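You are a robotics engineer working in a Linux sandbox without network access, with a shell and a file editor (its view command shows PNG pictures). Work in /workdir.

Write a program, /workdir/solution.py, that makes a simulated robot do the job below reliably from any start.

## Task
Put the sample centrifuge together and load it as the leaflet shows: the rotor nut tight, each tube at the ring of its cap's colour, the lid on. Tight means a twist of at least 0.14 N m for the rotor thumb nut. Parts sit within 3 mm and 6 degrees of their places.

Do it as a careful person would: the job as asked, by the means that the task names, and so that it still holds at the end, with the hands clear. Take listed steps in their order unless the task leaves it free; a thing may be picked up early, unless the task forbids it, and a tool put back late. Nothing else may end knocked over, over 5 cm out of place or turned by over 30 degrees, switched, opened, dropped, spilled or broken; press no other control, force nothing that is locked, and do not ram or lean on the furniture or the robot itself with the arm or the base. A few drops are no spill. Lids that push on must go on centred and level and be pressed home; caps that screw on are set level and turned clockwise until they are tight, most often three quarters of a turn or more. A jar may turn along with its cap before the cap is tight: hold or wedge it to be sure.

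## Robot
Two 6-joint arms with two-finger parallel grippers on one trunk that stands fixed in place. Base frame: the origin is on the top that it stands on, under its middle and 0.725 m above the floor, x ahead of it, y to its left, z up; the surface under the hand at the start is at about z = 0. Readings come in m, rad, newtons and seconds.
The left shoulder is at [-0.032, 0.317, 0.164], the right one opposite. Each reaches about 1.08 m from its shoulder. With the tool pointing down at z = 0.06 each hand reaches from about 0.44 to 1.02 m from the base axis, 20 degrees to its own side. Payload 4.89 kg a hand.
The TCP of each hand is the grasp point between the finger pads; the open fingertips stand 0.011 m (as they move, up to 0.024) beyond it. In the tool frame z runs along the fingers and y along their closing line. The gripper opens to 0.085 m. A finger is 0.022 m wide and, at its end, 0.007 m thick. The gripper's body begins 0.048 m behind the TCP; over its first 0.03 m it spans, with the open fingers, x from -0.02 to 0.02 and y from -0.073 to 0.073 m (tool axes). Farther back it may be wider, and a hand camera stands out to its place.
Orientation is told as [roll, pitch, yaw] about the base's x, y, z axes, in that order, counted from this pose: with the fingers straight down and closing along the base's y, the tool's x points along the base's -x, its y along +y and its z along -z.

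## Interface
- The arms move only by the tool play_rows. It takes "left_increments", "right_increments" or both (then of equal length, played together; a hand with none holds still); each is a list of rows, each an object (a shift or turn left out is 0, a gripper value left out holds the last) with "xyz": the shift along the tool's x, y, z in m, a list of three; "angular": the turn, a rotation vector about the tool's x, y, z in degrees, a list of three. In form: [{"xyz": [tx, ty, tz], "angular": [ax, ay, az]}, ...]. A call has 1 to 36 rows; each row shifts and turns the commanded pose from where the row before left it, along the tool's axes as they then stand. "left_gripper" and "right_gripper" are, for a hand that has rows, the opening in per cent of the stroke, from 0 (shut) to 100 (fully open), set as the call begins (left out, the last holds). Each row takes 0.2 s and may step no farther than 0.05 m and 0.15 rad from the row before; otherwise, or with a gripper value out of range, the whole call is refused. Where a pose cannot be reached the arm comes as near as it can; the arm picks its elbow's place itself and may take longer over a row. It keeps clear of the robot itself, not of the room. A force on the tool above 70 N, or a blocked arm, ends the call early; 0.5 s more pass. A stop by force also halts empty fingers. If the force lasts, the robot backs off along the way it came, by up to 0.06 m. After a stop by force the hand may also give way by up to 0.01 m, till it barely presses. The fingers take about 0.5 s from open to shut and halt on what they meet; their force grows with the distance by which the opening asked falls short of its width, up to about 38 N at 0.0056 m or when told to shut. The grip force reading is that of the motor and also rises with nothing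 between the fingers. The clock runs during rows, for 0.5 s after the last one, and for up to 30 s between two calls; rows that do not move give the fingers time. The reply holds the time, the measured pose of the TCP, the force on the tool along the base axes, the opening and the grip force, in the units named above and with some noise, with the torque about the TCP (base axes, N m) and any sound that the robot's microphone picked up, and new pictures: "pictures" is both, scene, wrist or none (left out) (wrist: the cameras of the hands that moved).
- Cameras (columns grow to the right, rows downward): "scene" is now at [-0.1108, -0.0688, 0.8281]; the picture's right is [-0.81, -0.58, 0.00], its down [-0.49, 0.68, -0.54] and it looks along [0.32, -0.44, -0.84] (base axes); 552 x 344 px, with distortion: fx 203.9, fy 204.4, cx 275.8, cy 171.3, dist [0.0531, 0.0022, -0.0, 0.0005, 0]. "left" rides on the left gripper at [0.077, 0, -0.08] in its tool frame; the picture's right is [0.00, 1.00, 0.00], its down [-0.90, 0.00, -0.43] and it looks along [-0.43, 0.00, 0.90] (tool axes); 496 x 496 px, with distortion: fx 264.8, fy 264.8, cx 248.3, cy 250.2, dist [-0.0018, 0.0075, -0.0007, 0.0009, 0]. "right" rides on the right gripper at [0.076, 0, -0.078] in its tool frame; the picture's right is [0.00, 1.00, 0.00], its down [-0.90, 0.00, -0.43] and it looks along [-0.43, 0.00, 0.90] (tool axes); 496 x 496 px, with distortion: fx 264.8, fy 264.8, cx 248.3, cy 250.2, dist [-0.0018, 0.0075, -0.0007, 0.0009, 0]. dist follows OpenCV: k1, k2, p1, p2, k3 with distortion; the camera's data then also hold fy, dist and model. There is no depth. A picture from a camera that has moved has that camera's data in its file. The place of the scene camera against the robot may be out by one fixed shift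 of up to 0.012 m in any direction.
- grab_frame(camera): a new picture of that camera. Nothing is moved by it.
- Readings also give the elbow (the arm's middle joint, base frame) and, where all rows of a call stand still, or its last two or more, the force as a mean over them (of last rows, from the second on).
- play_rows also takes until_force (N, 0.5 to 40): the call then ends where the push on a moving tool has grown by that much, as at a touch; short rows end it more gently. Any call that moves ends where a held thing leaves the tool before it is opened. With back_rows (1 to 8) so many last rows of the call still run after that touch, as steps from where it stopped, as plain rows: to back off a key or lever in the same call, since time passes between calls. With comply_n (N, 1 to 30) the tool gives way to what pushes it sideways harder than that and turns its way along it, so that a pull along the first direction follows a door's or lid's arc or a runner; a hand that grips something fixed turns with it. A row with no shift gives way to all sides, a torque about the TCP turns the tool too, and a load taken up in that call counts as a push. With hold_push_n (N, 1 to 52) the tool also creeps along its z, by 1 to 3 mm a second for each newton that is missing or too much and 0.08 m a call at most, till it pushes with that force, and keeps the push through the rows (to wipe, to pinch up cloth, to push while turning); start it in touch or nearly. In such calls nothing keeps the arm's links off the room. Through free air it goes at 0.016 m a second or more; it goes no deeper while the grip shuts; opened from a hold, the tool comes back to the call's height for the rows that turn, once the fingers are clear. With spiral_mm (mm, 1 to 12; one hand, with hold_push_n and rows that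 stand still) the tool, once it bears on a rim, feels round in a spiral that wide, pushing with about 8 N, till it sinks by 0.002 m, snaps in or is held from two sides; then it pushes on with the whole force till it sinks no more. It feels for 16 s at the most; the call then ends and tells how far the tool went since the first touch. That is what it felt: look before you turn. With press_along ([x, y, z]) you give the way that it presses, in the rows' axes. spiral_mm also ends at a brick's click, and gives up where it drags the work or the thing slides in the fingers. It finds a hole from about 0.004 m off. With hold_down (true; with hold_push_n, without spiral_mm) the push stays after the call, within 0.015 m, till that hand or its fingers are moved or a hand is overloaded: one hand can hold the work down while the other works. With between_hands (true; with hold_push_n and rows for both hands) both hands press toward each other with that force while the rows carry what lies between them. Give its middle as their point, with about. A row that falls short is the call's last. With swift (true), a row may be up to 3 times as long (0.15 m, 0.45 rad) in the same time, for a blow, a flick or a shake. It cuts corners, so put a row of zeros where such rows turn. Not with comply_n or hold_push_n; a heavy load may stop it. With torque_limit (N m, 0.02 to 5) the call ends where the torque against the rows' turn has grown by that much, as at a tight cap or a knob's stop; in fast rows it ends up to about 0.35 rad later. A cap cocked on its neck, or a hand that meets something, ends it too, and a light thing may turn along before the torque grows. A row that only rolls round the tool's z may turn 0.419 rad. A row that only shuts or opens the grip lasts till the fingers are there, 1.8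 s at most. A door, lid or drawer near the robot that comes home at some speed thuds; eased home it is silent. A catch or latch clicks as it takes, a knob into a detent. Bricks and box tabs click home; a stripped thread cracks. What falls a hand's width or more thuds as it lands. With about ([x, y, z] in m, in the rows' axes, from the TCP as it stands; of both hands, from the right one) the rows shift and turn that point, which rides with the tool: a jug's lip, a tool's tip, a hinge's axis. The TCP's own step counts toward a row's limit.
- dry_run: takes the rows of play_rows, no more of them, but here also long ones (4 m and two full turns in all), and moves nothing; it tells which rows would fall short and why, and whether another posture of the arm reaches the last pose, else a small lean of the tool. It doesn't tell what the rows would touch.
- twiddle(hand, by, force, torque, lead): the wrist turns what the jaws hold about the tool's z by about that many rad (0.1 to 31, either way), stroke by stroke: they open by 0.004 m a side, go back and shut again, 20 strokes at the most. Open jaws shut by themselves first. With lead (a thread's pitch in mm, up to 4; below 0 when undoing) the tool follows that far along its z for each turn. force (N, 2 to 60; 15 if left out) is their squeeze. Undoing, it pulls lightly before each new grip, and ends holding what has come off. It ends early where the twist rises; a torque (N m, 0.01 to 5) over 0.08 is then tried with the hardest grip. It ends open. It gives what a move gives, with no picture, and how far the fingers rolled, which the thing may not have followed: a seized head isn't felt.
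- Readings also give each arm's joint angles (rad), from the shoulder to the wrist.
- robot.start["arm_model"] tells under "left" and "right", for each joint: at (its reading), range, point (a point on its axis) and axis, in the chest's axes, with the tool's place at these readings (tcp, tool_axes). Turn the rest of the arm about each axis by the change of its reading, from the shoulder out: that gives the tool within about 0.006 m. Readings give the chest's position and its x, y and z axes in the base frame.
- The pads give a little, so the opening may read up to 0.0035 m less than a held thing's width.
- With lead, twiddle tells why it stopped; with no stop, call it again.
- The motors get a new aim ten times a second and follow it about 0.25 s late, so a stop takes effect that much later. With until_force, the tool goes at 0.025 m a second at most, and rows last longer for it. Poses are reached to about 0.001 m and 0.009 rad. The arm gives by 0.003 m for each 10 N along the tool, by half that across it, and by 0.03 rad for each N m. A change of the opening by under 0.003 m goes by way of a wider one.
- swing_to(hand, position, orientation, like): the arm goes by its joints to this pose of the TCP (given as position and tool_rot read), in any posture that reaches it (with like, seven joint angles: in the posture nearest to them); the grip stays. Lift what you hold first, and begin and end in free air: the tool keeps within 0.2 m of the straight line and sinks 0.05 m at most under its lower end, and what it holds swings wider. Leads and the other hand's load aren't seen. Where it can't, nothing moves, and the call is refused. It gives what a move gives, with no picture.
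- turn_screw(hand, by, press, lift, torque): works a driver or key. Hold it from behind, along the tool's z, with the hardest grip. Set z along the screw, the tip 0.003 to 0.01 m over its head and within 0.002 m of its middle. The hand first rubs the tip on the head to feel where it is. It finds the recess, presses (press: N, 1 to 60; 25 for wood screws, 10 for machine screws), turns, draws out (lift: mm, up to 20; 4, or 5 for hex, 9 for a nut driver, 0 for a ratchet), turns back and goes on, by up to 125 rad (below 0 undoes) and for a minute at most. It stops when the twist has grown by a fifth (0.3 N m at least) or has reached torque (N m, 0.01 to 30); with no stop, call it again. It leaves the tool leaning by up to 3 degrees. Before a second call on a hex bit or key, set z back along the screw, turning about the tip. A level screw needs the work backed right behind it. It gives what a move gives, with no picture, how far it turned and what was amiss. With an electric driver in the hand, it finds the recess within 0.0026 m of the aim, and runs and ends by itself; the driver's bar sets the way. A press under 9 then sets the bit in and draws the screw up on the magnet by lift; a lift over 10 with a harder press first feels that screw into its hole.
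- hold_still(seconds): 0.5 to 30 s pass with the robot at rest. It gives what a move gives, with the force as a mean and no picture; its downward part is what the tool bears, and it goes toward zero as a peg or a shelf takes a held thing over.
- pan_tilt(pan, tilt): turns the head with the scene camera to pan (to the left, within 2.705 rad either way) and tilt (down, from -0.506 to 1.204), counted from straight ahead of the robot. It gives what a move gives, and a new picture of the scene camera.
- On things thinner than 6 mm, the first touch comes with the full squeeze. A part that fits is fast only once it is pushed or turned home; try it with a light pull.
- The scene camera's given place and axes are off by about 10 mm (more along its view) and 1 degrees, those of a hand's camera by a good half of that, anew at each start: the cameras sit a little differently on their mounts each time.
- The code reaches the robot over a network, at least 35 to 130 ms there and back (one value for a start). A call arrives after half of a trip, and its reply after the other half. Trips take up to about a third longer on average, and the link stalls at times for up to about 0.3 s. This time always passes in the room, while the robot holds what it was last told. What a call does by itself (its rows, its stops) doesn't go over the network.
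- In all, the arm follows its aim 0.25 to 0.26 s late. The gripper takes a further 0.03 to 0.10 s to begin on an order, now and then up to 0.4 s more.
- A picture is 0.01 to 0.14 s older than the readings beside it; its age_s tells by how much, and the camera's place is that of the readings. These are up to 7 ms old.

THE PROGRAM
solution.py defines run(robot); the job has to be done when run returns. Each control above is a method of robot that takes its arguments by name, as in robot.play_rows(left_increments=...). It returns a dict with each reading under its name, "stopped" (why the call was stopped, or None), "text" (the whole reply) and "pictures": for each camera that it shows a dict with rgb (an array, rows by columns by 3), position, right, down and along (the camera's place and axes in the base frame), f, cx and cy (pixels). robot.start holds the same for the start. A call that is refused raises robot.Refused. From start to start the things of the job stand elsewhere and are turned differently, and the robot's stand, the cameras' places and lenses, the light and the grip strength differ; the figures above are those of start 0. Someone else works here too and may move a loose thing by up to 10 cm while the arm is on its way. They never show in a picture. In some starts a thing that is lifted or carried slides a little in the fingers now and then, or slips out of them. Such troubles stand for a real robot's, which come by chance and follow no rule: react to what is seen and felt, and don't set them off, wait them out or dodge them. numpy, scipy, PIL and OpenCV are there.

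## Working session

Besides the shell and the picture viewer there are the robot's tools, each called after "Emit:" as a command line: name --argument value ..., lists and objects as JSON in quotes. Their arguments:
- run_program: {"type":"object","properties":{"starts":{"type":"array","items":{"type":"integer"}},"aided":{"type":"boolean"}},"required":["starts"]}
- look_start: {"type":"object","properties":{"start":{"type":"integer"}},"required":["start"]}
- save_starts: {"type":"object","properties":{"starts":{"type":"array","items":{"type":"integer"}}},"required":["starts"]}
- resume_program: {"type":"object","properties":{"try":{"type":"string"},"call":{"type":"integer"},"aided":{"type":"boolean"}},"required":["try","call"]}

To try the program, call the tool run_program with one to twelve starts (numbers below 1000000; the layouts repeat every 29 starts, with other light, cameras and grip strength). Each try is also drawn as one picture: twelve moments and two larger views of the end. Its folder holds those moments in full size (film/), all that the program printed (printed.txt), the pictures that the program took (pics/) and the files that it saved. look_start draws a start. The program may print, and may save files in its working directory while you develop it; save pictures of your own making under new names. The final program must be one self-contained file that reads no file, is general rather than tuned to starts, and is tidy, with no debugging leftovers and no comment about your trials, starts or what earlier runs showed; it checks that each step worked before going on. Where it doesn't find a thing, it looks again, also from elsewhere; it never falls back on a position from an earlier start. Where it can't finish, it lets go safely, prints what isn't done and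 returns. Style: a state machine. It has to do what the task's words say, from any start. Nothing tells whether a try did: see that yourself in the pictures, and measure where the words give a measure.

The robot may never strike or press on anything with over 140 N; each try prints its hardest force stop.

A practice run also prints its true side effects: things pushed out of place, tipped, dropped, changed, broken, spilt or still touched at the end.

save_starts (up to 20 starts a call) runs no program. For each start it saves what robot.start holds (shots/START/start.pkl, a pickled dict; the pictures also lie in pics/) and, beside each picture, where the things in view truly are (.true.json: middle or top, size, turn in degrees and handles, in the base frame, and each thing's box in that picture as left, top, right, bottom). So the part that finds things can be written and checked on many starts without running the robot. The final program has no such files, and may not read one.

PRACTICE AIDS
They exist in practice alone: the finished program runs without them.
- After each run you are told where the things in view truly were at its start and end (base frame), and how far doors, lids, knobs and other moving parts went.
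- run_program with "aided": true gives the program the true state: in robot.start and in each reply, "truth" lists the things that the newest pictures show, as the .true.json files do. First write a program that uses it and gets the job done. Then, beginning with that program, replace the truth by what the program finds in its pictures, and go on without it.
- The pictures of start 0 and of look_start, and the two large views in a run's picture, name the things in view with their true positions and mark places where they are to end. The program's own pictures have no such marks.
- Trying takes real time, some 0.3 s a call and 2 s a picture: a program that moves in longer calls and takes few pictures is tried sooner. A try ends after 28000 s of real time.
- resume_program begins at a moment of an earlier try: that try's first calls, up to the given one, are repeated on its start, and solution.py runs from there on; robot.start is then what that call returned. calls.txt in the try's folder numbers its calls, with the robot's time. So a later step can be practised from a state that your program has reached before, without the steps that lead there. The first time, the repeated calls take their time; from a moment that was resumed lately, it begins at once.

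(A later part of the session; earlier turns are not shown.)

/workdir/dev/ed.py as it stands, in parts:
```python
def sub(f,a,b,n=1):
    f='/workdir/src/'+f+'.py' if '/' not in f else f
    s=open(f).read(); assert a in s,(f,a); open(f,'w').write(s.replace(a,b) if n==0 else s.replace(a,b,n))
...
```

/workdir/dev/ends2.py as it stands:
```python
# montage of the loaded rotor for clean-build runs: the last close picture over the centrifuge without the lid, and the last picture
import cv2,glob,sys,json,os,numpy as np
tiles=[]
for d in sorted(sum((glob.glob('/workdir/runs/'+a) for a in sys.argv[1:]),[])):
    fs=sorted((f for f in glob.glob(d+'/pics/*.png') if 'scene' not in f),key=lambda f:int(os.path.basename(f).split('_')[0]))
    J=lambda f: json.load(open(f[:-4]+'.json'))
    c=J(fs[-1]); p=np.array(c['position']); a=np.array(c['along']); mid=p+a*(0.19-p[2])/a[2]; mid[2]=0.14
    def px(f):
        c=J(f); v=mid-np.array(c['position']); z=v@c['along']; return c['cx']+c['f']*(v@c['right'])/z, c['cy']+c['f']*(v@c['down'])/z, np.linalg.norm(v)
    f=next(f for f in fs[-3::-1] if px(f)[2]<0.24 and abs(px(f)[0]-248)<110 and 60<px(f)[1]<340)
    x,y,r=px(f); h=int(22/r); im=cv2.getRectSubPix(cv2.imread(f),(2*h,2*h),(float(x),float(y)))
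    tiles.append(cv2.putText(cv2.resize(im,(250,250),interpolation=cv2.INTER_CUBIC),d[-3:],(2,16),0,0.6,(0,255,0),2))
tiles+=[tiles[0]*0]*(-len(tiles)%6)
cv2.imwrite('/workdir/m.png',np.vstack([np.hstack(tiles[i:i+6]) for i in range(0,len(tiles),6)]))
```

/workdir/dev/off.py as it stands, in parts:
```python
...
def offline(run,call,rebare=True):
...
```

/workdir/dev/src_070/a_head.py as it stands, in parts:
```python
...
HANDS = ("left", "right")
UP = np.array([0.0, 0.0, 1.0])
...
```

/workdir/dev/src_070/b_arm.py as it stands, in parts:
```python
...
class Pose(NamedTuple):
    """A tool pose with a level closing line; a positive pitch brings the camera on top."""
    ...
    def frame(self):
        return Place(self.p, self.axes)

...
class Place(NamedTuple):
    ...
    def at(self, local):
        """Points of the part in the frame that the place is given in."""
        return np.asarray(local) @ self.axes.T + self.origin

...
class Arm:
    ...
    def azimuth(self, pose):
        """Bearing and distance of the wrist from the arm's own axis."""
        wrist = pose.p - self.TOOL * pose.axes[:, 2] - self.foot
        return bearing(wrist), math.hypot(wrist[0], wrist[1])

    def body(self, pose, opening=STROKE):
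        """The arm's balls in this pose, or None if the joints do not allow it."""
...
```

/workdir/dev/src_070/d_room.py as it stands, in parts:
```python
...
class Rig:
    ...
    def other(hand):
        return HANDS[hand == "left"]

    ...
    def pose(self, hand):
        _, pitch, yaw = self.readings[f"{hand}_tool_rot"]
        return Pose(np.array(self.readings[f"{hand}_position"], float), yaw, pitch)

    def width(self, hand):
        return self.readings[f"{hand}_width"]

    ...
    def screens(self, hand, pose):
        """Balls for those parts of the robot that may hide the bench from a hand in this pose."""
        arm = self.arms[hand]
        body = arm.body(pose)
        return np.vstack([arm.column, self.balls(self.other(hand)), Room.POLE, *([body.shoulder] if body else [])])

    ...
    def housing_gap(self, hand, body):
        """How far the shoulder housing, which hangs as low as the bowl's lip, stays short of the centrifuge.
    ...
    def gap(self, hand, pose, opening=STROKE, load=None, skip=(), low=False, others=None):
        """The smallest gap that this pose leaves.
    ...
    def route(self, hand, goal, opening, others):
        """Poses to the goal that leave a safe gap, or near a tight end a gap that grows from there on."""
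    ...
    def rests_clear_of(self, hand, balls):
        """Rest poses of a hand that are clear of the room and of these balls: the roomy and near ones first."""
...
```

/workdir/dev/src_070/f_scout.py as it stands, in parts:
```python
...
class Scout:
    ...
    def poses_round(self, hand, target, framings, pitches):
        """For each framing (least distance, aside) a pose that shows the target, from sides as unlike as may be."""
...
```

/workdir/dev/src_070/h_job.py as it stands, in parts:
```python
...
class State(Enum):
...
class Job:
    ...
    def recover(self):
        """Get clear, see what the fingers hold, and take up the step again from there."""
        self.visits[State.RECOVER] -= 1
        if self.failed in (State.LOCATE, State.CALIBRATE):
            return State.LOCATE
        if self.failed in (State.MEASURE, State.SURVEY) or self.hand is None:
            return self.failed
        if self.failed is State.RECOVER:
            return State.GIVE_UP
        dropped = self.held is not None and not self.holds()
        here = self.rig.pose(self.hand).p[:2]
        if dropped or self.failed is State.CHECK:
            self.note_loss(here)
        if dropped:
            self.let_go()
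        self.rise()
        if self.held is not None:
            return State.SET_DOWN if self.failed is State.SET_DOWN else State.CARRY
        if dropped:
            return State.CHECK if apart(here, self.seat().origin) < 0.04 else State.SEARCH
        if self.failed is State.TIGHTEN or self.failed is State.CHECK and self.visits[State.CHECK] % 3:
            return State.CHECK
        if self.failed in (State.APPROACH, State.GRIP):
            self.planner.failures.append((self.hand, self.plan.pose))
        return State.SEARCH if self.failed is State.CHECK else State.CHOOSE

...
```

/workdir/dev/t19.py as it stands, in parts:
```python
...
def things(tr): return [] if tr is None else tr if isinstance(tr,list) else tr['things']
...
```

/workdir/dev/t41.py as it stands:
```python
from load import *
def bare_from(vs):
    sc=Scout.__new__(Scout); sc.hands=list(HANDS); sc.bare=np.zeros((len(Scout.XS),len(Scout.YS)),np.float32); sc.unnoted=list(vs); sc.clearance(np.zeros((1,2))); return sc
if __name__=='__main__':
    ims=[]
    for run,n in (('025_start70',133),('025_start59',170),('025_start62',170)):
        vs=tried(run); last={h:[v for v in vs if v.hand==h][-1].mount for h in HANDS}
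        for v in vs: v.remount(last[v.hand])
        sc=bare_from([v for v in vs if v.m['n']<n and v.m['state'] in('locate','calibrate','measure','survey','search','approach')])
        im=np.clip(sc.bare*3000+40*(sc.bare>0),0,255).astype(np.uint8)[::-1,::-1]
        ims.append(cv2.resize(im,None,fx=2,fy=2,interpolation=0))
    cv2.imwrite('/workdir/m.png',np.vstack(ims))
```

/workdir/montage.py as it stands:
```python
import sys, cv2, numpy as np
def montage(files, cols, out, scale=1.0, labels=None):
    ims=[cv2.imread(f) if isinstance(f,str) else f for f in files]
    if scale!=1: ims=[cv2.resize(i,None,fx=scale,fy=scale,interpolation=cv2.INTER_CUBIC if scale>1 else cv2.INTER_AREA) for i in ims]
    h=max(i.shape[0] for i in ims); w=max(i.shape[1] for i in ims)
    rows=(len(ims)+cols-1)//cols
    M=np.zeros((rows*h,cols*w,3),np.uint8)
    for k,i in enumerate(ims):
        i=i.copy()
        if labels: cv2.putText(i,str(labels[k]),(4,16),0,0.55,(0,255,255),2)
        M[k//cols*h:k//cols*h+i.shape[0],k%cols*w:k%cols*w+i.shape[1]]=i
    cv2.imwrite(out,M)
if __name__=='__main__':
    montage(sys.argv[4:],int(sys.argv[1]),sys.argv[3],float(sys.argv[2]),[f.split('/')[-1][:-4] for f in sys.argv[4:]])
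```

```bash
cd /workdir; awk '/^MEASURE/{exit} {print}' runs/073_start323/log.txt | cut -c1-190 | head -120; cat dev/load.py dev/off.py dev/snap.py
```

```text
BEGIN [rotor] #0 t=0 cpu=1
UNFOLD [rotor] #0 t=0 cpu=1
LOCATE [rotor] #0 t=0 cpu=1
    #2 r 28 {'right_gripper': 99.99999999999999} p[ 0.2212 -0.2002  0.2909] r[-0.002  0.253  3.138] w0.0853 F[0.1, 0.6, -0.1] e[ 1.2 -0.2  0.9] 
    #4 r 17 {'right_gripper': 99.99999999999999} p[ 0.3207 -0.6023  0.291 ] r[-0.005  0.25   1.569] w0.0853 F[0.0, 0.2, 0.5] e[ 0.7 -2.3  1. ] 
  wall -0.9840000000000007 base [ 0.335  -0.4444  0.    ] 0.0 [('rotor', '', 0.149, -0.269, 0.44)]
  walls off 0.020 -0.001
CALIBRATE [rotor] #4 t=12 cpu=2
    #6 l 18 {'left_gripper': 99.99999999999999} p[ 0.2647 -0.0977  0.2515] r[0.002 0.553 1.745] w0.0852 F[0.1, 0.7, 0.3] e[-1.1  0.2  0.6] 
    #8 r 22  p[ 0.3347 -0.8962  0.3591] r[ 0.     0.004 -1.045] w0.0853 F[-0.4, 0.4, -0.5] e[-0.3  0.1 -0.9] 
    #10 l 18 {'left_gripper': 99.99999999999999} p[ 0.0709 -0.2134  0.1495] r[-0.005 -0.204  1.049] w0.0852 F[0.1, 0.2, 0.4] e[ 0.2 -0.1  0.3] 
    #12 l 36  p[0.4909 0.6045 0.3253] r[-0.003 -0.039  0.827] w0.0852 F[0.3, -0.4, 0.3] e[-0.  -0.6 -0.4] 
    #13 l 12  p[0.3354 0.8942 0.362 ] r[ 0.002 -0.002  1.047] w0.0852 F[0.7, -0.1, 0.4] e[ 0.4 -2.1  2. ] 
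    #15 r 19  p[ 0.4642 -0.3135  0.5019] r[-0.004  0.     0.258] w0.0853 F[0.6, -0.8, 0.3] e[-1.5 -2.2  1.9] 
    #17 l 36 {'left_gripper': 99.99999999999999} p[ 0.3889 -0.0247  0.2627] r[0.002 0.449 0.007] w0.0852 F[-0.6, -0.9, 0.4] e[-0.8 -0.9 -1.2] 
    #18 l 15 {'left_gripper': 99.99999999999999} p[ 0.2008 -0.2667  0.1553] r[0.009 0.55  0.002] w0.0852 F[0.2, -0.5, -0.1] e[ 0.9  2.6 -2.8] 
    #20 r 30  p[-0.1999 -0.2696  0.4992] r[-0.002  0.004  2.618] w0.0853 F[-1.1, 0.3, -1.2] e[-0.1  0.4 -0.8] 
    #22 l 20 {'left_gripper': 99.99999999999999} p[ 0.0564 -0.2947  0.1481] r[ 0.    -0.197 -1.393] w0.0852 F[0.7, 0.7, -0.3] e[ 0.2  0.6 -1.1] 
    #24 l 15 {'left_gripper': 99.99999999999999} p[ 0.2868 -0.3451  0.2857] r[ 0.001 -0.195 -2.446] w0.0852 F[0.0, -0.1, -0.6] e[ 1.3 -1.2 -1.2] 
    #26 l 16 {'left_gripper': 99.99999999999999} p[ 0.1541 -0.2688  0.1637] r[-0.002  0.202 -3.141] w0.0852 F[-0.2, 0.4, -0.2] e[ 2.   0.5 -2.9] 
    #28 l 16  p[ 0.2021 -0.1119  0.3582] r[-0.002  0.    -1.309] w0.0852 F[-0.4, -0.7, 0.3] e[-0.3 -0.6 -1.8] 
    #30 r 18 {'right_gripper': 99.99999999999999} p[ 0.1523 -0.2711  0.1672] r[ 0.002  0.202 -3.141] w0.0853 F[0.5, -0.5, 0.4] e[ 0.2 -1.8  0.6] 
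  TROUBLE the pictures of the rotor do not agree
RECOVER [rotor] #30 t=115 cpu=94
LOCATE [rotor] #30 t=115 cpu=94
    #32 l 9 {'left_gripper': 99.99999999999999} p[ 0.3197 -0.2001  0.2877] r[ 0.004  0.253 -1.569] w0.0852 F[0.6, 0.5, 0.2] e[-0.3 -0.1 -2.3] 
  TROUBLE no viewpoint can be reached
RECOVER [rotor] #32 t=118 cpu=95
LOCATE [rotor] #32 t=118 cpu=95
    #34 l 22 {'left_gripper': 99.99999999999999} p[ 0.2211 -0.0988  0.2889] r[-0.003  0.251  2.358] w0.0852 F[0.7, 0.5, -0.6] e[ 1.1  1.2 -1.1] 
  TROUBLE no viewpoint can be reached
RECOVER [rotor] #34 t=124 cpu=95
LOCATE [rotor] #34 t=124 cpu=95
    #36 l 36 {'left_gripper': 99.99999999999999} p[ 0.3007 -0.0892  0.2893] r[0.007 0.244 0.537] w0.0852 F[0.1, -0.5, 0.2] e[ 0.4  0.5 -0.6] 
    #37 l 4 {'left_gripper': 99.99999999999999} p[ 0.3203 -0.0996  0.2891] r[-0.002  0.243  0.786] w0.0852 F[0.3, 0.4, 0.7] e[ 0.3  0.4 -0.9] 
  TROUBLE no viewpoint can be reached
RECOVER [rotor] #37 t=133 cpu=96
LOCATE [rotor] #37 t=133 cpu=96
    #39 l 31  p[0.3326 0.8969 0.3587] r[-0.007 -0.004  1.045] w0.0852 F[-0.1, -0.2, 0.5] e[-2.4  0.6 -1.3] 
    #41 l 36 {'left_gripper': 99.99999999999999} p[0.5471 0.0251 0.3038] r[-0.005  0.199 -2.229] w0.0852 F[0.3, -0.5, 0.0] e[ 0.8 -0.2 -1.1] 
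    #42 l 12 {'left_gripper': 99.99999999999999} p[ 0.321  -0.1997  0.2879] r[-0.005  0.25  -3.141] w0.0852 F[-0.5, 0.6, -0.5] e[ 1.   0.3 -2.1] 
  TROUBLE no viewpoint can be reached
RECOVER [rotor] #42 t=152 cpu=97
LOCATE [rotor] #42 t=152 cpu=97
    #44 l 36 {'left_gripper': 99.99999999999999} p[ 0.3039 -0.1065  0.2883] r[0.    0.246 1.316] w0.0852 F[0.0, 0.4, 0.7] e[ 0.8  0.2 -1.6] 
    #45 l 4 {'left_gripper': 99.99999999999999} p[ 0.3209 -0.0993  0.289 ] r[-0.003  0.251  1.569] w0.0852 F[1.1, -0.3, -0.6] e[ 0.9  0.7 -1. ] 
  TROUBLE no viewpoint can be reached
RECOVER [rotor] #45 t=162 cpu=98
LOCATE [rotor] #45 t=162 cpu=98
    #47 l 22 {'left_gripper': 99.99999999999999} p[ 0.3197 -0.1986  0.2888] r[ 0.001  0.252 -0.784] w0.0852 F[-0.8, -0.1, 0.9] e[-0.3  1.4 -1.2] 
  TROUBLE no viewpoint can be reached
RECOVER [rotor] #47 t=168 cpu=99
LOCATE [rotor] #47 t=168 cpu=99
    #49 l 36  p[0.3933 0.6947 0.3587] r[0.002 0.011 0.702] w0.0852 F[-1.1, -0.6, 0.3] e[-2.3  1.2  2.4] 
    #50 l 7  p[0.3338 0.8974 0.3608] r[-0.004  0.002  1.049] w0.0852 F[0.1, -0.5, -0.2] e[-1.2  1.1  0.8] 
    #52 r 24  p[ 0.3497 -0.3436  0.3594] r[0.003 0.    0.26 ] w0.0853 F[-0.9, -0.8, -0.1] e[-0.1 -1.2 -0.6] 
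    #54 l 36 {'left_gripper': 99.99999999999999} p[0.4951 0.0056 0.3047] r[-0.003  0.201 -2.157] w0.0852 F[-0.6, -0.5, -0.5] e[ 0.1 -0.6 -1.9] 
    #55 l 13 {'left_gripper': 99.99999999999999} p[ 0.2204 -0.1994  0.2887] r[ 0.     0.248 -3.14 ] w0.0852 F[0.8, 0.2, 0.2] e[ 0.4  0.6 -1.3] 
    #57 l 16  p[ 0.2032 -0.1101  0.358 ] r[ 0.001  0.    -1.304] w0.0852 F[0.2, -0.2, 0.3] e[ 0.8  1.2 -2. ] 
    #59 r 30 {'right_gripper': 99.99999999999999} p[ 0.4199 -0.5011  0.2901] r[ 0.002  0.249 -3.14 ] w0.0853 F[-0.8, 0.4, -0.8] e[-0.1 -1.1  0.1] 
  wall -0.9840000000000007 base [ 0.3333 -0.4387  0.    ] 0.0 [('rotor', '', 0.145, -0.268, 0.5)]
  walls off 0.015 0.001
CALIBRATE [rotor] #59 t=208 cpu=101
    #61 r 36 {'right_gripper': 99.99999999999999} p[ 0.1796 -0.3197  0.2614] r[-0.003  0.216  1.256] w0.0853 F[-0.7, 0.4, -0.4] e[-0.5 -1.6 -0.6] 
    #62 r 20 {'right_gripper': 99.99999999999999} p[ 0.15   -0.2695  0.1659] r[0.    0.197 3.138] w0.0853 F[1.2, 0.8, 0.5] e[ 1.3 -1.1 -0.7] 
    #64 r 20 {'right_gripper': 99.99999999999999} p[ 0.237  -0.2434  0.1492] r[-0.002 -0.199  1.744] w0.0853 F[-0.1, 0.5, -0.1] e[-0.8 -1.  -0. ] 
    #66 l 9  p[0.0612 0.1211 0.3575] r[ 0.003  0.    -1.571] w0.0852 F[-0.3, 0.8, -0.9] e[ 1.2  1.1 -2.5] 
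    #68 r 17 {'right_gripper': 99.99999999999999} p[ 0.2629 -0.0982  0.2513] r[-0.004  0.553  1.747] w0.0853 F[-1.4, -0.2, -0.3] e[ 0.6 -1.2  0.4] 
    #70 r 19 {'right_gripper': 99.99999999999999} p[ 0.1965 -0.2704  0.1575] r[0.005 0.548 0.002] w0.0853 F[0.1, 0.1, 0.6] e[ 0.  -2.  -0.6] 
    #72 r 16 {'right_gripper': 99.99999999999999} p[ 0.0886 -0.1242  0.2858] r[-0.004 -0.203 -0.004] w0.0853 F[0.1, -0.1, -0.3] e[ 0.2 -0.8 -1.1] 
    #74 r 14 {'right_gripper': 99.99999999999999} p[ 0.242  -0.2611  0.1488] r[ 0.    -0.201 -1.4  ] w0.0853 F[-0.3, 0.0, -0.6] e[ 0.9  0.1 -0.4] 
  mounts {'left': array([-0.001 ,  0.0029, -0.0037,  0.0105, -0.0014,  0.    ]), 'right': array([ 0.0013,  0.0043,  0.0077, -0.0047, -0.002 , -0.0073])}
import pickle,glob,sys,os
for f in sorted(glob.glob('/workdir/src/[a-z]*_*.py')): exec(compile(open(f).read(),f,'exec'))
sys.path.insert(0,'/workdir')
from montage import montage
np.set_printoptions(precision=4,suppress=True,linewidth=160)
def surveys():
    for f in sorted(glob.glob('/workdir/runs/00[89]_start*/log.pkl'),key=lambda f:int(f.split('start')[1].split('/')[0])):
        log,T,wall=pickle.load(open(f,'rb'))
        yield int(f.split('start')[1].split('/')[0]),[(h,View(p,camera_of(p),tool=Place(*tool),opening=op)) for h,p,tool,op,tr in log],T,wall
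def bgr(v): return np.clip((v.rgb if hasattr(v,'rgb') else v)[...,::-1]*128,0,255).astype(np.uint8)
def tried(run):
    d=glob.glob(f'/workdir/runs/{run}')[0]; out=[]; lens={}
    files=sorted((f for f in glob.glob(d+'/pics/*.png') if not os.path.basename(f).startswith('000') and 'scene' not in f),key=lambda f:int(os.path.basename(f).split('_')[0]))
    ms=[m for m in pickle.load(open(d+'/views.pkl','rb')) if m['n']]
    import json
    pos=[np.array(json.load(open(f[:-4]+'.json'))['position']) for f in files]; k=-1
    for m in ms:
        k=next(j for j in range(k+1,len(files)) if np.abs(pos[j]-m['picture']['position']).max()<3e-4); f=files[k]
        tool=Place(*m['tool'])
        if 'given' not in m: lens.setdefault(m['hand'],camera_of(m['picture']).within(tool))
        v=View(dict(m['picture'],rgb=cv2.imread(f)[...,::-1]),Place(*m['given']) if 'given' in m else lens[m['hand']].carried_by(tool),m['mount'],tool,m['opening'],m['hand'],m['screens']); v.m=m; v.file=f; out.append(v)
    if lens:
        mf=d+'/mounts.pkl'
        if not os.path.exists(mf):
            ms={}
            for h in HANDS:
                c=[v for v in out if v.hand==h and v.m['state']=='calibrate'][-6:]
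                t=[t for v in c for t in v.m['truth'] if t['name']=='rotor'][0]
                ms[h]=mount_from(c,Place.upright(t['centre'],0))
            pickle.dump(ms,open(mf,'wb'))
        ms=pickle.load(open(mf,'rb'))
        for v in out: v.remount(ms[v.hand])
    return out
def draw(v,kind,place,im=None,col=(0,255,0),scale=1):
    im=cv2.resize(bgr(v),None,fx=scale,fy=scale,interpolation=cv2.INTER_CUBIC) if im is None else im
    pts,_=outline(kind,(v.eye-place.origin)@place.axes)
    for u in v.project(place.at(pts)): cv2.circle(im,tuple(np.rint((u+.5)*scale-.5).astype(int).tolist()),0 if scale<2 else 1,col,-1)
    return im
# offline job from a snapshot
from load import *
import time
exec(open('/workdir/dev/log.py').read())
from t41 import bare_from
class Fake:
    Refused=KeyError
def offline(run,call,rebare=True):
    snaps,bare,am=pickle.load(open(f'/workdir/runs/{run}/snaps.pkl','rb'))
    S=dict(snaps[call],bare=bare,arm_model=am); r=Fake()
    r.start={'left_position':[0.3,0.6,0.5],'left_tool_rot':[0,0,0.6],'right_position':[0.35,-0.6,0.36],'right_tool_rot':[0,0,-0.6],'left_width':.085,'right_width':.085,'left_joint angles':[0]*7,'right_joint angles':[0]*7}
    job=restored(r,S)
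    if rebare:
        vs=tried(run)
        for v in vs: v.remount(S['mounts'][v.hand])
        job.scout.bare=bare_from([v for v in vs if v.m['n']<=call and v.m['state'] in('locate','calibrate','measure','survey','search','approach')]).bare
    return job
def show(p): return p and (round(p.cost,1),p.hand,p.thing.xy.round(3).tolist(),round(float(p.pose.yaw),2),p.pose.pitch,p.direct)
# usage: snap.py RUN CALL  -> dev/snap_.py
import sys,pickle,zlib,base64
snaps,bare,am=pickle.load(open(f'/workdir/runs/{sys.argv[1]}/snaps.pkl','rb'))
S=dict(snaps[int(sys.argv[2])],bare=bare,arm_model=am); print(S['state'],S['steps'][:1])
if len(sys.argv)>3: S['state']=sys.argv[3]
open('/workdir/dev/snap_.py','w').write("\nimport zlib, base64\nSNAP = pickle.loads(zlib.decompress(base64.b64decode(%r)))\n"%base64.b64encode(zlib.compress(pickle.dumps(S))).decode())
```

```bash
cd /workdir/dev; cat > t100.py <<'E'
from off import *
job=offline('073_start323',30,False); rig=job.rig; room=job.room
import json
def setp(h,p,r): rig.readings[h+'_position']=p; rig.readings[h+'_tool_rot']=r; rig.aim[h]=rig.frame(h)
setp('left',[0.2021,-0.1119,0.3582],[0,0,-1.309]); setp('right',[0.1523,-0.2711,0.1672],[0.002,0.202,-3.141])
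print(room.clutter,room.wall,room.back)
for stops in ({'left':0.24,'right':0.24},{'left':.24,'right':0.0},None):
    rig.stops=stops
    s=rig.pose('right'); b=rig.arms['right'].body(s)
    print(stops,'body',b is not None, b and (b.roll, rig.housing_gap('right',b)), rig.gap('right',s))
    for y in (-3.141,3.141,3.13,3.12,-3.13,-3.12):
        b=rig.arms['right'].body(s._replace(yaw=y)); print('   ',y,b and b.roll)
E
python3 t100.py
```

```text
0.11 -0.9840000000000007 0.7520000000000003
{'left': 0.24, 'right': 0.24} body False None -1.0
    -3.141 None
    3.141 None
    3.13 -2.8851826945573027
    3.12 -2.869597014169982
    -3.13 None
    -3.12 None
{'left': 0.24, 'right': 0.0} body False None -1.0
    -3.141 None
    3.141 None
    3.13 -2.8851826945573027
    3.12 -2.869597014169982
    -3.13 None
    -3.12 None
None body False None -1.0
    -3.141 None
    3.141 None
    3.13 -2.8851826945573027
    3.12 -2.869597014169982
    -3.13 None
    -3.12 None
```

```bash
cd /workdir; grep -n "\.pose(" src/*.py; cat dev/ed.py; sed -n 200,470p src/h_job.py
```

```text
src/d_room.py:139:        arm, pose = self.arms[hand], self.pose(hand)
src/d_room.py:148:                    self.width(hand), hand, self.screens(hand, self.pose(hand)))
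src/d_room.py:242:        miss, stop = np.linalg.norm(self.pose(hand).p - goal.p), reply["stopped"] or ""
src/d_room.py:288:        arm, start = self.arms[hand], self.pose(hand)
src/d_room.py:320:        here = self.pose(hand).p
src/g_plan.py:292:                 else self.bare_spots(self.rig.pose(hand).p, seat, kind.radius))
src/h_job.py:258:            short = rig.pose(hand).p[2] - goal.p[2]
src/h_job.py:265:            rig.slide(hand, backed_off(rig.pose(hand), 0.04), 0.01)
src/h_job.py:273:            lag = np.maximum(rig.aim[hand].origin - rig.pose(hand).p, (-1, -1, -0.001))
src/h_job.py:278:        before = rig.pose(hand)
src/h_job.py:287:        self.take_up(held_as(thing, before._replace(p=rig.pose(hand).p)))
src/h_job.py:316:        return self.rig.pose(self.hand).p[2] - pose.p[2]
src/h_job.py:350:        rig.slide(hand, backed_off(rig.pose(hand)), 0.015)
src/h_job.py:403:                short = self.lower(rig.pose(hand).at_height(goal.p[2]), 7)
src/h_job.py:408:            rig.slide(hand, rig.pose(hand).at_height(goal.p[2] + short))
src/h_job.py:412:        rig.slide(hand, rig.pose(hand).shifted(0.075 * UP), 0.015)
src/h_job.py:450:                rig.slide(self.hand, rig.pose(self.hand).shifted(0.07 * UP), 0.015)
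src/h_job.py:453:            pose = Pose(point(rig.pose(self.hand).p, middle[2]), rig.pose(self.hand).yaw)
src/h_job.py:499:        pose = rig.pose(hand)
src/h_job.py:516:        here = self.rig.pose(self.hand).p[:2]
src/h_job.py:551:            if rig.pose(hand).p[2] < 0.33:
def sub(f,a,b,n=1):
    f='/workdir/src/'+f+'.py' if '/' not in f else f
    s=open(f).read(); assert a in s,(f,a); open(f,'w').write(s.replace(a,b) if n==0 else s.replace(a,b,n))
def between(f,a,b,new):
    f='/workdir/src/'+f+'.py' if '/' not in f else f
    s=open(f).read(); i=s.index(a); j=len(s) if b is None else s.index(b,i); open(f,'w').write(s[:i]+new+s[j:])

        def credit(thing):
            possible = (thing.colour == self.colour and self.on_bench(thing) and room.vacant(thing.xy)
                        and min((apart(thing.xy, xy) for xy in near), default=0) < 0.3)
            return possible * 0.3 ** sum(apart(thing.xy, xy) < 0.01 for xy in self.letdowns)

        for thing in scout.search({self.kind: 1}, unseen, 5 if near else 10, credit=credit, finders=finders):
            room.add(thing)
        return State.CHOOSE

    def inspect(self):
        """Settle by close pictures whether a doubtful find is the part."""
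        thing = min(self.candidates(), key=lambda each: (each.sure, -each.score))
        try:
            place = self.scout.confirm(thing)
        except NoWay:
            place = None
        self.room.remove(thing)
        if place is None:
            self.letdowns.append(thing.xy)
        else:
            self.room.add(Thing(thing.kind, place, 1.0, thing.colour))
        return State.CHOOSE

    def approach(self):
        """Look at the part from just above it. The hand goes in only if the part is where the plan has it."""
        _, hand, thing, pose, _, stroke = self.plan
        onward = [backed_off(pose, 0.04), backed_off(pose, 0.02), pose, lifted(pose, thing)]
        view = self.rig.look_from(hand, backed_off(pose), opening_for(thing, pose.yaw) * (stroke is None), onward)
        place = self.scout.spot(self.scout.note(view), thing)
        self.room.remove(thing)
        if place is None:
            self.note_loss(thing.xy)
            self.letdowns.append(thing.xy)
            self.planner.failures.append((hand, pose))
            return State.SEARCH
        was, thing.place = thing.place, place
        self.room.add(thing)
        if apart(place.origin, was.origin) > 0.006:
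            return State.CHOOSE
        if stroke is not None:
            self.goal = pose._replace(p=pose.frame.within(was).carried_by(place).origin)
            return State.RAKE
        grips = [(cost, grip) for cost, grip in self.planner.grips(hand, thing, [pose.pitch])
                 if abs(wrap(grip.yaw - pose.yaw)) < 0.12]
        if not grips:
            return State.CHOOSE
        _, self.goal = min(grips, key=lambda grip: grip[0])
        return State.GRIP

    def rake(self):
        """Roll a fallen part away from what it lies against, by two light strokes of the shut fingers' ends."""
        rig, (_, hand, thing, pose, _, stroke) = self.rig, self.plan
        self.planner.failures.append((hand, pose))
        self.planner.hemmed_in = None
        for _ in range(2):
            goal = self.goal.shifted(rig.settle(hand, self.goal.shifted(0.03 * UP)))
            rig.slide(hand, goal.shifted(-0.006 * UP), 0.003, until_force=2, rest=1)
            short = rig.pose(hand).p[2] - goal.p[2]
            if short > 0.01:
                raise Trouble(f"the fingers met something over the {thing.kind.name}")
            start = goal.shifted((short - 0.0015) * UP)
            end = start.shifted(stroke)
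            rig.slide(hand, start, rest=1)
            rig.slide(hand, end.shifted(max(0.0, 0.002 - fingertip_z(end)) * UP), 0.002, until_force=10)
            rig.slide(hand, backed_off(rig.pose(hand), 0.04), 0.01)
        thing.place = thing.place._replace(origin=thing.place.origin + point(stroke, 0.0))
        return State.CHOOSE

    def grip(self):
        """Go in by touch, shut the fingers and lift the part; the opening tells whether it came along."""
        rig, hand, thing = self.rig, self.hand, self.plan.thing
        for left in (0.007, 0.0):
            lag = np.maximum(rig.aim[hand].origin - rig.pose(hand).p, (-1, -1, -0.001))
            if rig.slide(hand, backed_off(self.goal, left).shifted(0.9 * lag), 0.005, until_force=5, rest=1)["stopped"]:
                rig.slide(hand, backed_off(self.goal))
                self.planner.hemmed_in = thing
                raise Trouble(f"the fingers met something on their way to the {thing.kind.name}")
        before = rig.pose(hand)
        rig.play(hand, [], 0.0, rest=4)
        if not self.holds():
            self.let_go()
            rig.slide(hand, backed_off(self.goal))
            raise Trouble(f"the {thing.kind.name} was not between the fingers")
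        self.room.remove(thing)
        if thing.kind is TUBE and not thing.lying:
            self.room.holes.append(thing.xy)
        self.take_up(held_as(thing, before._replace(p=rig.pose(hand).p)))
        if rig.slide(hand, lifted(self.goal, thing), 0.015, rest=1)["stopped"] or not self.holds():
            raise Trouble(f"the {thing.kind.name} did not come up")
        self.visits[State.CARRY] = self.visits[State.FIT] = 0
        return State.CARRY if self.plan.direct else State.SET_DOWN

    def look_at_load(self, poses, height):
        """Take the held part to this height over the first reachable of these poses, and measure how it sits."""
        for pose in poses:
            over = pose.shifted((height - self.held.carried_by(pose.frame).origin[2]) * UP)
            try:
                view = self.rig.look_from(self.hand, over, then=[pose])
            except NoWay:
                continue
            if not self.holds():
                raise Trouble(f"the {self.kind.name} is no longer in the fingers")
            seen = in_hand(view, self.kind, self.held)
            if seen.match > 0.4:
                self.take_up(seen.place)
            elif height == CARRY_Z:
                raise Trouble(f"the {self.kind.name} does not show as it was taken")
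            return pose, view
        raise NoWay(f"no way was found to put the {self.kind.name} down")

    def lower(self, pose, force):
        """Lower the hand till it touches or is just under this pose. Returns how far above the pose it is."""
        reply = self.rig.slide(self.hand, pose.shifted(-0.001 * UP), 0.003, until_force=force, rest=1)
        if not self.holds():
            raise Trouble(f"the {self.kind.name} is no longer in the fingers: {reply['stopped']}")
        return self.rig.pose(self.hand).p[2] - pose.p[2]

    def way_back(self):
        """The pose that has the held part where it was taken."""
        thing = self.plan.thing
        return put_pose(self.held, thing.place.origin, self.plan.pose.yaw, thing.lying and thing.kind.lies[1])

    def set_down(self):
        """Put the held part down, at worst where it was, to take it anew with a grip that serves better."""
        kind, planned, back = self.kind, self.held, self.way_back()
        poses = self.planner.set_downs(self.hand, kind, planned, self.seat())
        pose, _ = self.look_at_load(
            itertools.chain(itertools.islice(poses, self.misplaced, self.misplaced + 8), [back]), 0.08)
        if pose is back:
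            self.planner.failures.append((self.hand, self.plan.pose))
        place = planned.carried_by(pose.frame)
        pose = put_pose(self.held, place.origin, pose.yaw, place.axes[2, 2] < 0.5 and kind.lies[1])
        self.misplaced += 3
        if self.rig.gap(self.hand, pose, kind.width + SLACK, low=True) < -0.003:
            raise Trouble(f"the {kind.name} has slid too far to be put down here")
        self.release(pose)
        self.misplaced = 0
        return State.MEASURE if kind is ROTOR and self.visits[State.FIT] else State.CHOOSE

    def release(self, pose):
        """Lower the held part by touch to about this pose, and leave it there."""
        rig, hand, kind = self.rig, self.hand, self.kind
        rig.slide(hand, pose.shifted(0.05 * UP), 0.015)
        spare = min(0.03, fingertip_z(pose) - 0.001)
        if self.lower(pose.shifted(-spare * UP), 3) - spare > 0.01:
            raise Trouble(f"something is where the {kind.name} was to go")
        thing = Thing(kind, at_rest(kind, self.held.carried_by(rig.frame(hand))), 1.0, self.colour)
        self.let_go()
        self.room.add(thing)
        rig.slide(hand, backed_off(rig.pose(hand)), 0.015)

    # fitting a part

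    def carry(self):
        """Bring the part over its seat, and measure both in one picture."""
        kind = self.kind
        fits = sorted(self.planner.fits(self.hand, kind, self.held, self.seat()), key=lambda each: each[0])
        if not fits or self.visits[State.CARRY] > 3:
            return State.SET_DOWN
        retries = (self.visits[State.CARRY] - 1) % max(len(fits), 1)
        pose, view = self.look_at_load([pose for _, pose in fits[retries:] + fits[:retries]], CARRY_Z)
        if kind not in (ROTOR, LID):
            self.find_rotor(view)
        seat = self.seat()
        yaws = seat_yaws(kind, self.held, seat) if kind is ROTOR else [pose.yaw]
        self.goal = put_pose(self.held, seat.origin, min(yaws, key=lambda yaw: abs(wrap(yaw - pose.yaw))))
        if self.rig.gap(self.hand, self.goal, kind.width, skip=[self.room.base], low=True) < 0.002:
            raise Trouble(f"the {kind.name} sits too far askew in the fingers")
        return State.FIT

    def find_rotor(self, view):
        """Measure the mounted rotor anew; it has some play on the tang, and the centrifuge may have been moved."""
        def measured(xy, yaw):
            guesses = (Place.upright(xy, ROTOR.sits, yaw + turn) for turn in (0.0, 0.05, -0.05))
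            return max((fit([view], ROTOR, guess, (0.002, 0.002, 0, 0, 0, 0.03)) for guess in guesses),
                       key=lambda each: each.match)

        origin, yaw = self.rotor.origin, self.rotor.yaw
        seen = measured(origin, yaw)
        if seen.match < 0.4:
            moved = [measured(thing.xy, yaw + wrap(thing.place.yaw - yaw, math.pi))
                     for thing in find(view, ROTOR, origin, 0.13, ROTOR.sits)[:1]]
            if not moved or moved[0].match < 0.6:
                raise Trouble("the rotor does not show where it was")
            seen = moved[0]
        self.rotor = seen.place
        self.room.base.place = self.room.base.place._replace(origin=point(seen.place.origin, 0.0))

    def fit(self):
        """Lower the part onto its seat, feeling for the hole or the tang where it catches."""
        rig, hand, kind, goal = self.rig, self.hand, self.kind, self.goal
        goal = goal.shifted(rig.settle(hand, goal.shifted((kind.enters - kind.sits + 0.004) * UP), self.held.origin))
        if kind is BUCKET:
            goal = goal.shifted(max(0.0, ROTOR_TOP + 0.0025 - fingertip_z(goal)) * UP)
        push = {"press_along": (-UP @ goal.axes).tolist(), "hold_push_n": 9}
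        short = self.lower(goal, 7)
        for turn in (0.0, 0.0, 0.06, -0.06) if kind is ROTOR else (0.0,):
            if short > 0.004:
                if turn:
                    over = self.seat().origin + (short + 0.003) * UP
                    rig.slide(hand, put_pose(self.held, over, goal.yaw + turn), 0.003)
                rig.play(hand, [], rest=5, spiral_mm=3, **push)
                short = self.lower(rig.pose(hand).at_height(goal.p[2]), 7)
        if short > 0.004:
            raise Trouble(f"the {kind.name} stays {1000 * short:.0f} mm above its seat")
        if kind is LID:
            rig.play(hand, [], rest=6, **push)
            rig.slide(hand, rig.pose(hand).at_height(goal.p[2] + short))
        if kind in (BUCKET, TUBE):
            self.centre_rotor()
        self.let_go(0.012)
        rig.slide(hand, rig.pose(hand).shifted(0.075 * UP), 0.015)
        self.tight = False
        return State.CHECK

    def centre_rotor(self):
        """Parts nudge the rotor within its play on the tang: ease it back to the middle by the one just set in."""
        rig, hand, seat = self.rig, self.hand, self.seat()
        middle = RING_PITCH * np.clip(wrap(self.room.base.place.yaw - self.rotor.yaw, math.pi), -0.075, 0.075)
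        for _ in range(3):
            part = self.held.carried_by(rig.frame(hand)).within(seat)
            miss = middle - part.at((ROTOR_TOP - self.kind.sits) * UP)[1]
            aim = self.goal._replace(p=rig.aim[hand].origin + miss * seat.axes[:, 1])
            if abs(miss) < 0.0006 or rig.slide(hand, aim, 0.001, until_force=4, rest=1)["stopped"]:
                break

    def tighten(self):
        """Spin the nut down with the wrist till it takes the twist."""
        rig = self.rig
        middle = point(self.rotor.origin, TIGHT_NUT.sits + 0.0075 + TIP)
        turns = []
        for hand in self.scout.hands:
            gaps = [rig.gap(hand, Pose(middle, yaw), 0.05, skip=[self.room.base], low=True) for yaw in YAWS]
            turns += [(self.planner.strain(hand, Pose(middle, yaw), gap) + np.mean(np.less(gaps, 0)) * 3, hand, yaw)
                      for yaw, gap in zip(YAWS, gaps) if gap > Rig.SAFE]
        if not turns:
            raise Trouble("no hand reaches the nut")
        _, self.hand, yaw = min(turns)
        pose = Pose(middle, yaw)
        self.find_rotor(rig.look_from(self.hand, pose.shifted(0.07 * UP), NUT.width + SLACK, [pose]))
        pose = Pose(point(self.rotor.origin, middle[2]), yaw)
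        pose = pose.shifted(rig.settle(self.hand, pose.shifted(0.025 * UP)))
        for _ in range(6):
            if rig.slide(self.hand, pose, 0.005, until_force=6)["stopped"]:
                raise Trouble("the fingers met something beside the nut")
            reply = rig.call("twiddle", self.hand, hand=self.hand, by=25, force=15, torque=self.TWIST, lead=1.25)
            if rig.width(self.hand) < NUT.width:
                raise Trouble("the nut is not between the fingers")
            if "twist" in (reply["stopped"] or ""):
                rig.slide(self.hand, rig.pose(self.hand).shifted(0.07 * UP), 0.015)
                self.tight, self.visits[State.CHECK] = True, 0
                return State.CHECK
            pose = Pose(point(rig.pose(self.hand).p, middle[2]), rig.pose(self.hand).yaw)
        raise Trouble("the nut turns without getting tight")

    def check(self):
        """See in a picture that the part is home."""
        kind, seat = self.kind, self.seat()
        views = self.scout.views_over(self.hand, seat.at(kind.height * UP), self.visits[State.CHECK] > 1)
        if kind is ROTOR:
            home = self.check_rotor(views[0])
        else:
            if kind is not LID:
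                self.find_rotor(views[0])
            heights = [kind.sits]
            if kind is NUT:
                heights = [TIGHT_NUT.sits] if self.tight else np.linspace(NUT.sits, TIGHT_NUT.sits, 3)
            home = any(is_home(views, kind, Place.upright(self.seat().origin, z), self.colour) for z in heights)
        if not home:
            self.tight = False
```

```bash
cd /workdir/dev; cat > e1.py <<'E'
from ed import *
sub('d_room','''    def width(self, hand):
''','''    def stance(self, hand):
        """The pose that moves are planned from: the measured one or, if that is just over a limit, one close by."""
        pose = self.pose(hand)
        nudges = sorted(itertools.product((0, -1, 1), repeat=4), key=np.count_nonzero)
        near = (Pose(pose.p + step * np.array(shift), pose.yaw + angle * turn, pose.pitch)
                for step, angle in ((0.004, 0.03), (0.008, 0.1), (0.012, 0.25)) for turn, *shift in nudges)
        return next((each for each in near if self.arms[hand].body(each)), pose)

    def width(self, hand):
''')
sub('d_room','arm, pose = self.arms[hand], self.pose(hand)','arm, pose = self.arms[hand], self.stance(hand)')
sub('d_room','self.screens(hand, self.pose(hand))','self.screens(hand, self.stance(hand))')
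sub('d_room','arm, start = self.arms[hand], self.pose(hand)','arm, start = self.arms[hand], self.stance(hand)')
sub('h_job','''        pose = rig.pose(hand)
        lowest =''','''        pose = rig.stance(hand)
        lowest =''')
sub('h_job','''        if self.failed in (State.LOCATE, State.CALIBRATE):
            return State.LOCATE
''','''        if self.failed in (State.LOCATE, State.CALIBRATE):
            return State.CALIBRATE if self.failed is State.LOCATE and self.room.base else State.LOCATE
''')
E
python3 e1.py; cat > t100.py <<'E'
from off import *
job=offline('073_start323',30,False); rig=job.rig; room=job.room
def setp(h,p,r): rig.readings[h+'_position']=p; rig.readings[h+'_tool_rot']=r; rig.aim[h]=rig.frame(h)
setp('left',[0.2021,-0.1119,0.3582],[0,0,-1.309]); setp('right',[0.1523,-0.2711,0.1672],[0.002,0.202,-3.141])
rig.stops={'left':0.24,'right':0.0}
print(rig.stance('right'))
framings = ((0.2, 0.0), (0.2, 0.0), (0.24, 0.45), (0.24, -0.45), (0.4, 0.4), (0.4, -0.4))
for p in job.scout.poses_round('right',room.things[0].place.at(.008*UP),framings,(0.55,.2,-.2)):
    t=time.time(); path=rig.route('right',p,.085,rig.arms['left'].column); print(p, path and len(path), round(time.time()-t,2))
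# fuzz: poses on the model's limits, read a little beyond
rig.stops=None; room.clutter=0.045
rng=np.random.default_rng(1); n=bad=0; t0=time.time()
while n<150 and time.time()-t0<150:
    h=HANDS[rng.integers(2)]; arm=rig.arms[h]
    def rnd(): return Pose(np.array([rng.uniform(0,.55),rng.uniform(-.9,.3),rng.uniform(.06,.35)]),rng.uniform(-np.pi,np.pi),rng.uniform(-.3,.9))
    a=rnd()
    if rig.gap(h,a)<0.02: continue
    b=Pose(a.p+rng.normal(0,.04,3),a.yaw+rng.normal(0,.2),a.pitch+rng.normal(0,.1))
    if arm.body(b): continue
    mix=lambda s: Pose(a.p+(b.p-a.p)*s,a.yaw+(b.yaw-a.yaw)*s,a.pitch+(b.pitch-a.pitch)*s)
    lo,hi=0,1
    for _ in range(14):
        m=(lo+hi)/2
        lo,hi=(m,hi) if arm.body(mix(m)) else (lo,m)
    if rig.gap(h,mix(lo))<0.015: continue
    c=mix(hi+0.003/np.linalg.norm(b.p-a.p)); setp(h,c.p,[0,c.pitch,c.yaw]); n+=1
    goal=next(rig.rests_clear_of(h,rig.arms[rig.other(h)].column))
    t=time.time(); path=rig.route(h,goal,.085,rig.arms[rig.other(h)].column)
    if not path: bad+=1; print('stuck',h,c,arm.body(mix(lo)).roll,arm.azimuth(c),rig.gap(h,rig.stance(h)),round(time.time()-t,1))
print(n,bad)
E
python3 t100.py
```

```text
Pose(p=array([ 0.1523, -0.2671,  0.1672]), yaw=-3.141, pitch=0.202)
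Pose(p=array([ 0.1521, -0.2693,  0.1666]), yaw=np.float64(-3.141592653589793), pitch=0.2) 1 0.0
Pose(p=array([ 0.2413, -0.2434,  0.1492]), yaw=np.float64(1.7453292519943295), pitch=-0.2) 18 0.03
Pose(p=array([ 0.2658, -0.0979,  0.2509]), yaw=np.float64(1.7453292519943295), pitch=0.55) 16 0.01
Pose(p=array([ 0.1999, -0.2693,  0.1581]), yaw=np.float64(0.0), pitch=0.55) 25 0.02
Pose(p=array([ 0.0918, -0.1243,  0.2869]), yaw=np.float64(0.0), pitch=-0.2) 29 0.02
Pose(p=array([ 0.2446, -0.2621,  0.1492]), yaw=np.float64(-1.3962634015954636), pitch=-0.2) 42 0.03
150 0
```

```bash
cd /workdir/dev; for s in 321 322 325; do echo == $s; cat ../runs/072_start$s/printed.txt; ls ../runs/072_start$s/pics | grep png | tr '\n' ' ' | cut -c1-900; echo; done; cat show.py; python3 ends2.py '071_*' '072_start32[01245]'
```

```text
== 321
grip: the nut was not between the fingers
Done: the centrifuge is loaded and shut.
000_left.png 000_right.png 000_scene.png 002_left.png 005_right.png 010_left.png 012_left.png 015_left.png 020_left.png 023_left.png 025_left.png 028_right.png 033_right.png 036_right.png 041_right.png 044_right.png 047_right.png 052_left.png 055_left.png 059_right.png 061_left.png 064_right.png 067_right.png 070_left.png 077_left.png 087_left.png 091_right.png 098_right.png 107_right.png 111_left.png 122_left.png 124_left.png 131_left.png 141_right.png 147_right.png 156_right.png 160_left.png 176_left.png 180_right.png 188_right.png 196_right.png 198_right.png 206_right.png 215_right.png 218_right.png 225_right.png 233_right.png 238_left.png 246_left.png 254_left.png 258_right.png 266_right.png 276_right.png 280_left.png 286_left.png 294_left.png 298_right.png 307_right.png 315_right.png 317_right.png 327_right.png 335_right.png 337_right.png 343_right.png 352_right.png 354_right.png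 36

== 322
grip: the rotor was not between the fingers
Done: the centrifuge is loaded and shut.
000_left.png 000_right.png 000_scene.png 002_left.png 005_right.png 009_left.png 011_left.png 014_left.png 016_left.png 019_left.png 021_left.png 024_right.png 029_right.png 032_right.png 034_right.png 037_right.png 039_right.png 044_right.png 048_right.png 055_left.png 057_left.png 060_left.png 065_right.png 075_right.png 077_right.png 084_right.png 094_right.png 098_left.png 104_left.png 111_left.png 120_left.png 129_left.png 132_left.png 138_left.png 147_right.png 156_right.png 163_right.png 167_left.png 183_left.png 187_left.png 193_left.png 202_left.png 206_left.png 214_left.png 221_left.png 223_right.png 232_right.png 240_right.png 244_left.png 253_left.png 259_left.png 261_right.png 270_right.png 277_right.png 282_left.png 290_left.png 301_left.png 303_right.png 311_right.png 318_right.png 322_left.png 330_left.png 338_left.png 340_left.png 347_left.png 354_left.png 356_right.png 

== 325
grip: the nut was not between the fingers
Done: the centrifuge is loaded and shut.
000_left.png 000_right.png 000_scene.png 002_left.png 005_left.png 009_left.png 011_left.png 014_left.png 016_left.png 019_left.png 021_left.png 027_right.png 032_right.png 035_right.png 037_right.png 040_right.png 042_right.png 047_right.png 049_right.png 055_left.png 060_left.png 063_left.png 066_left.png 071_left.png 074_left.png 081_left.png 091_left.png 093_left.png 100_left.png 109_left.png 111_left.png 121_left.png 123_left.png 130_left.png 139_left.png 143_right.png 159_right.png 163_left.png 171_left.png 180_left.png 182_right.png 191_right.png 197_right.png 202_left.png 210_left.png 219_left.png 221_right.png 225_left.png 234_left.png 244_left.png 246_right.png 255_right.png 263_right.png 265_right.png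 274_right.png 283_right.png 285_right.png 292_right.png 303_right.png 305_right.png 312_right.png 317_right.png 319_right.png 326_right.png 334_right.png 336_right.png 342_right.

from load import *
run=sys.argv[1]; ns=[int(a) for a in sys.argv[3:]]; cols=int(sys.argv[2])
vs={v.m['n']:v for v in tried(run)}
ims=[]
for n in ns:
    im=bgr(vs[n]).copy(); cv2.putText(im,f"{n} {vs[n].m['state']} {vs[n].m['step']}",(5,20),0,0.6,(0,255,255),2); ims.append(im)
while len(ims)%cols: ims.append(np.zeros_like(ims[0]))
cv2.imwrite('/workdir/m.png',np.vstack([np.hstack(ims[i:i+cols]) for i in range(0,len(ims),cols)]))
```

View /workdir/m.png

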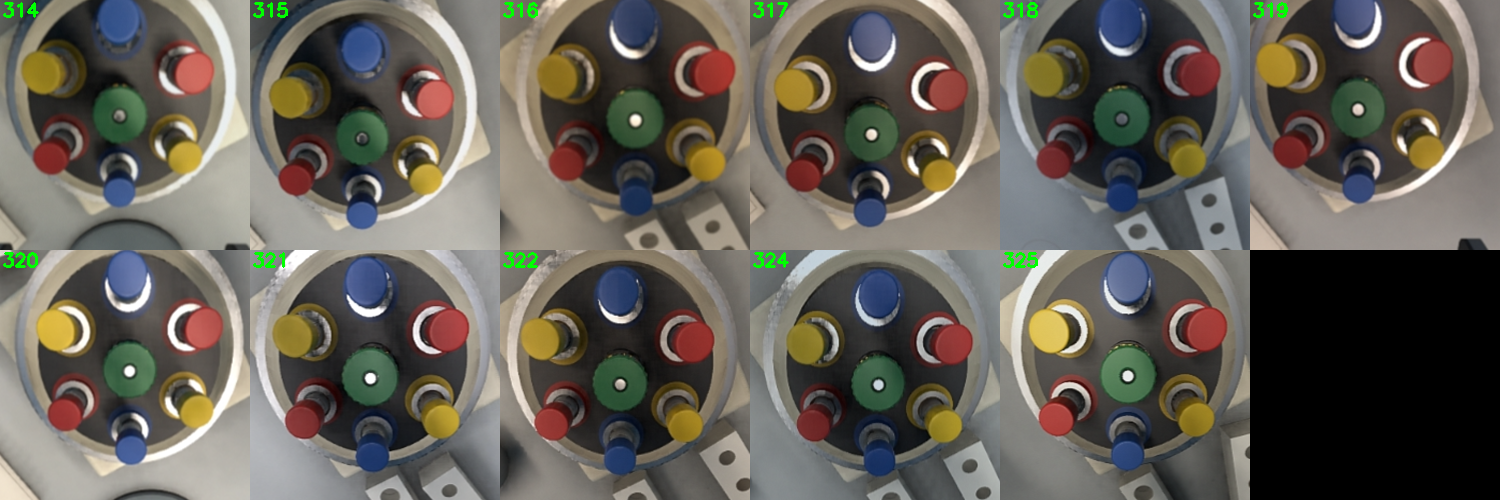

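```bash
cd /workdir; python3 - <<'E'
import cv2,numpy as np
rows=[('321',['111_left','122_left','124_left','131_left']),('322',['065_right','075_right','077_right','084_right']),('325',['111_left','121_left','123_left','130_left'])]
out=[]
for s,fs in rows:
    ims=[]
    for f in fs:
        im=cv2.resize(cv2.imread(f'runs/072_start{s}/pics/{f}.png'),(330,330),interpolation=cv2.INTER_AREA); cv2.putText(im,f'{s} {f}',(5,18),0,.55,(0,255,255),2); ims.append(im)
    out.append(np.hstack(ims))
cv2.imwrite('m.png',np.vstack(out))
E
```

```text
(no output)
```

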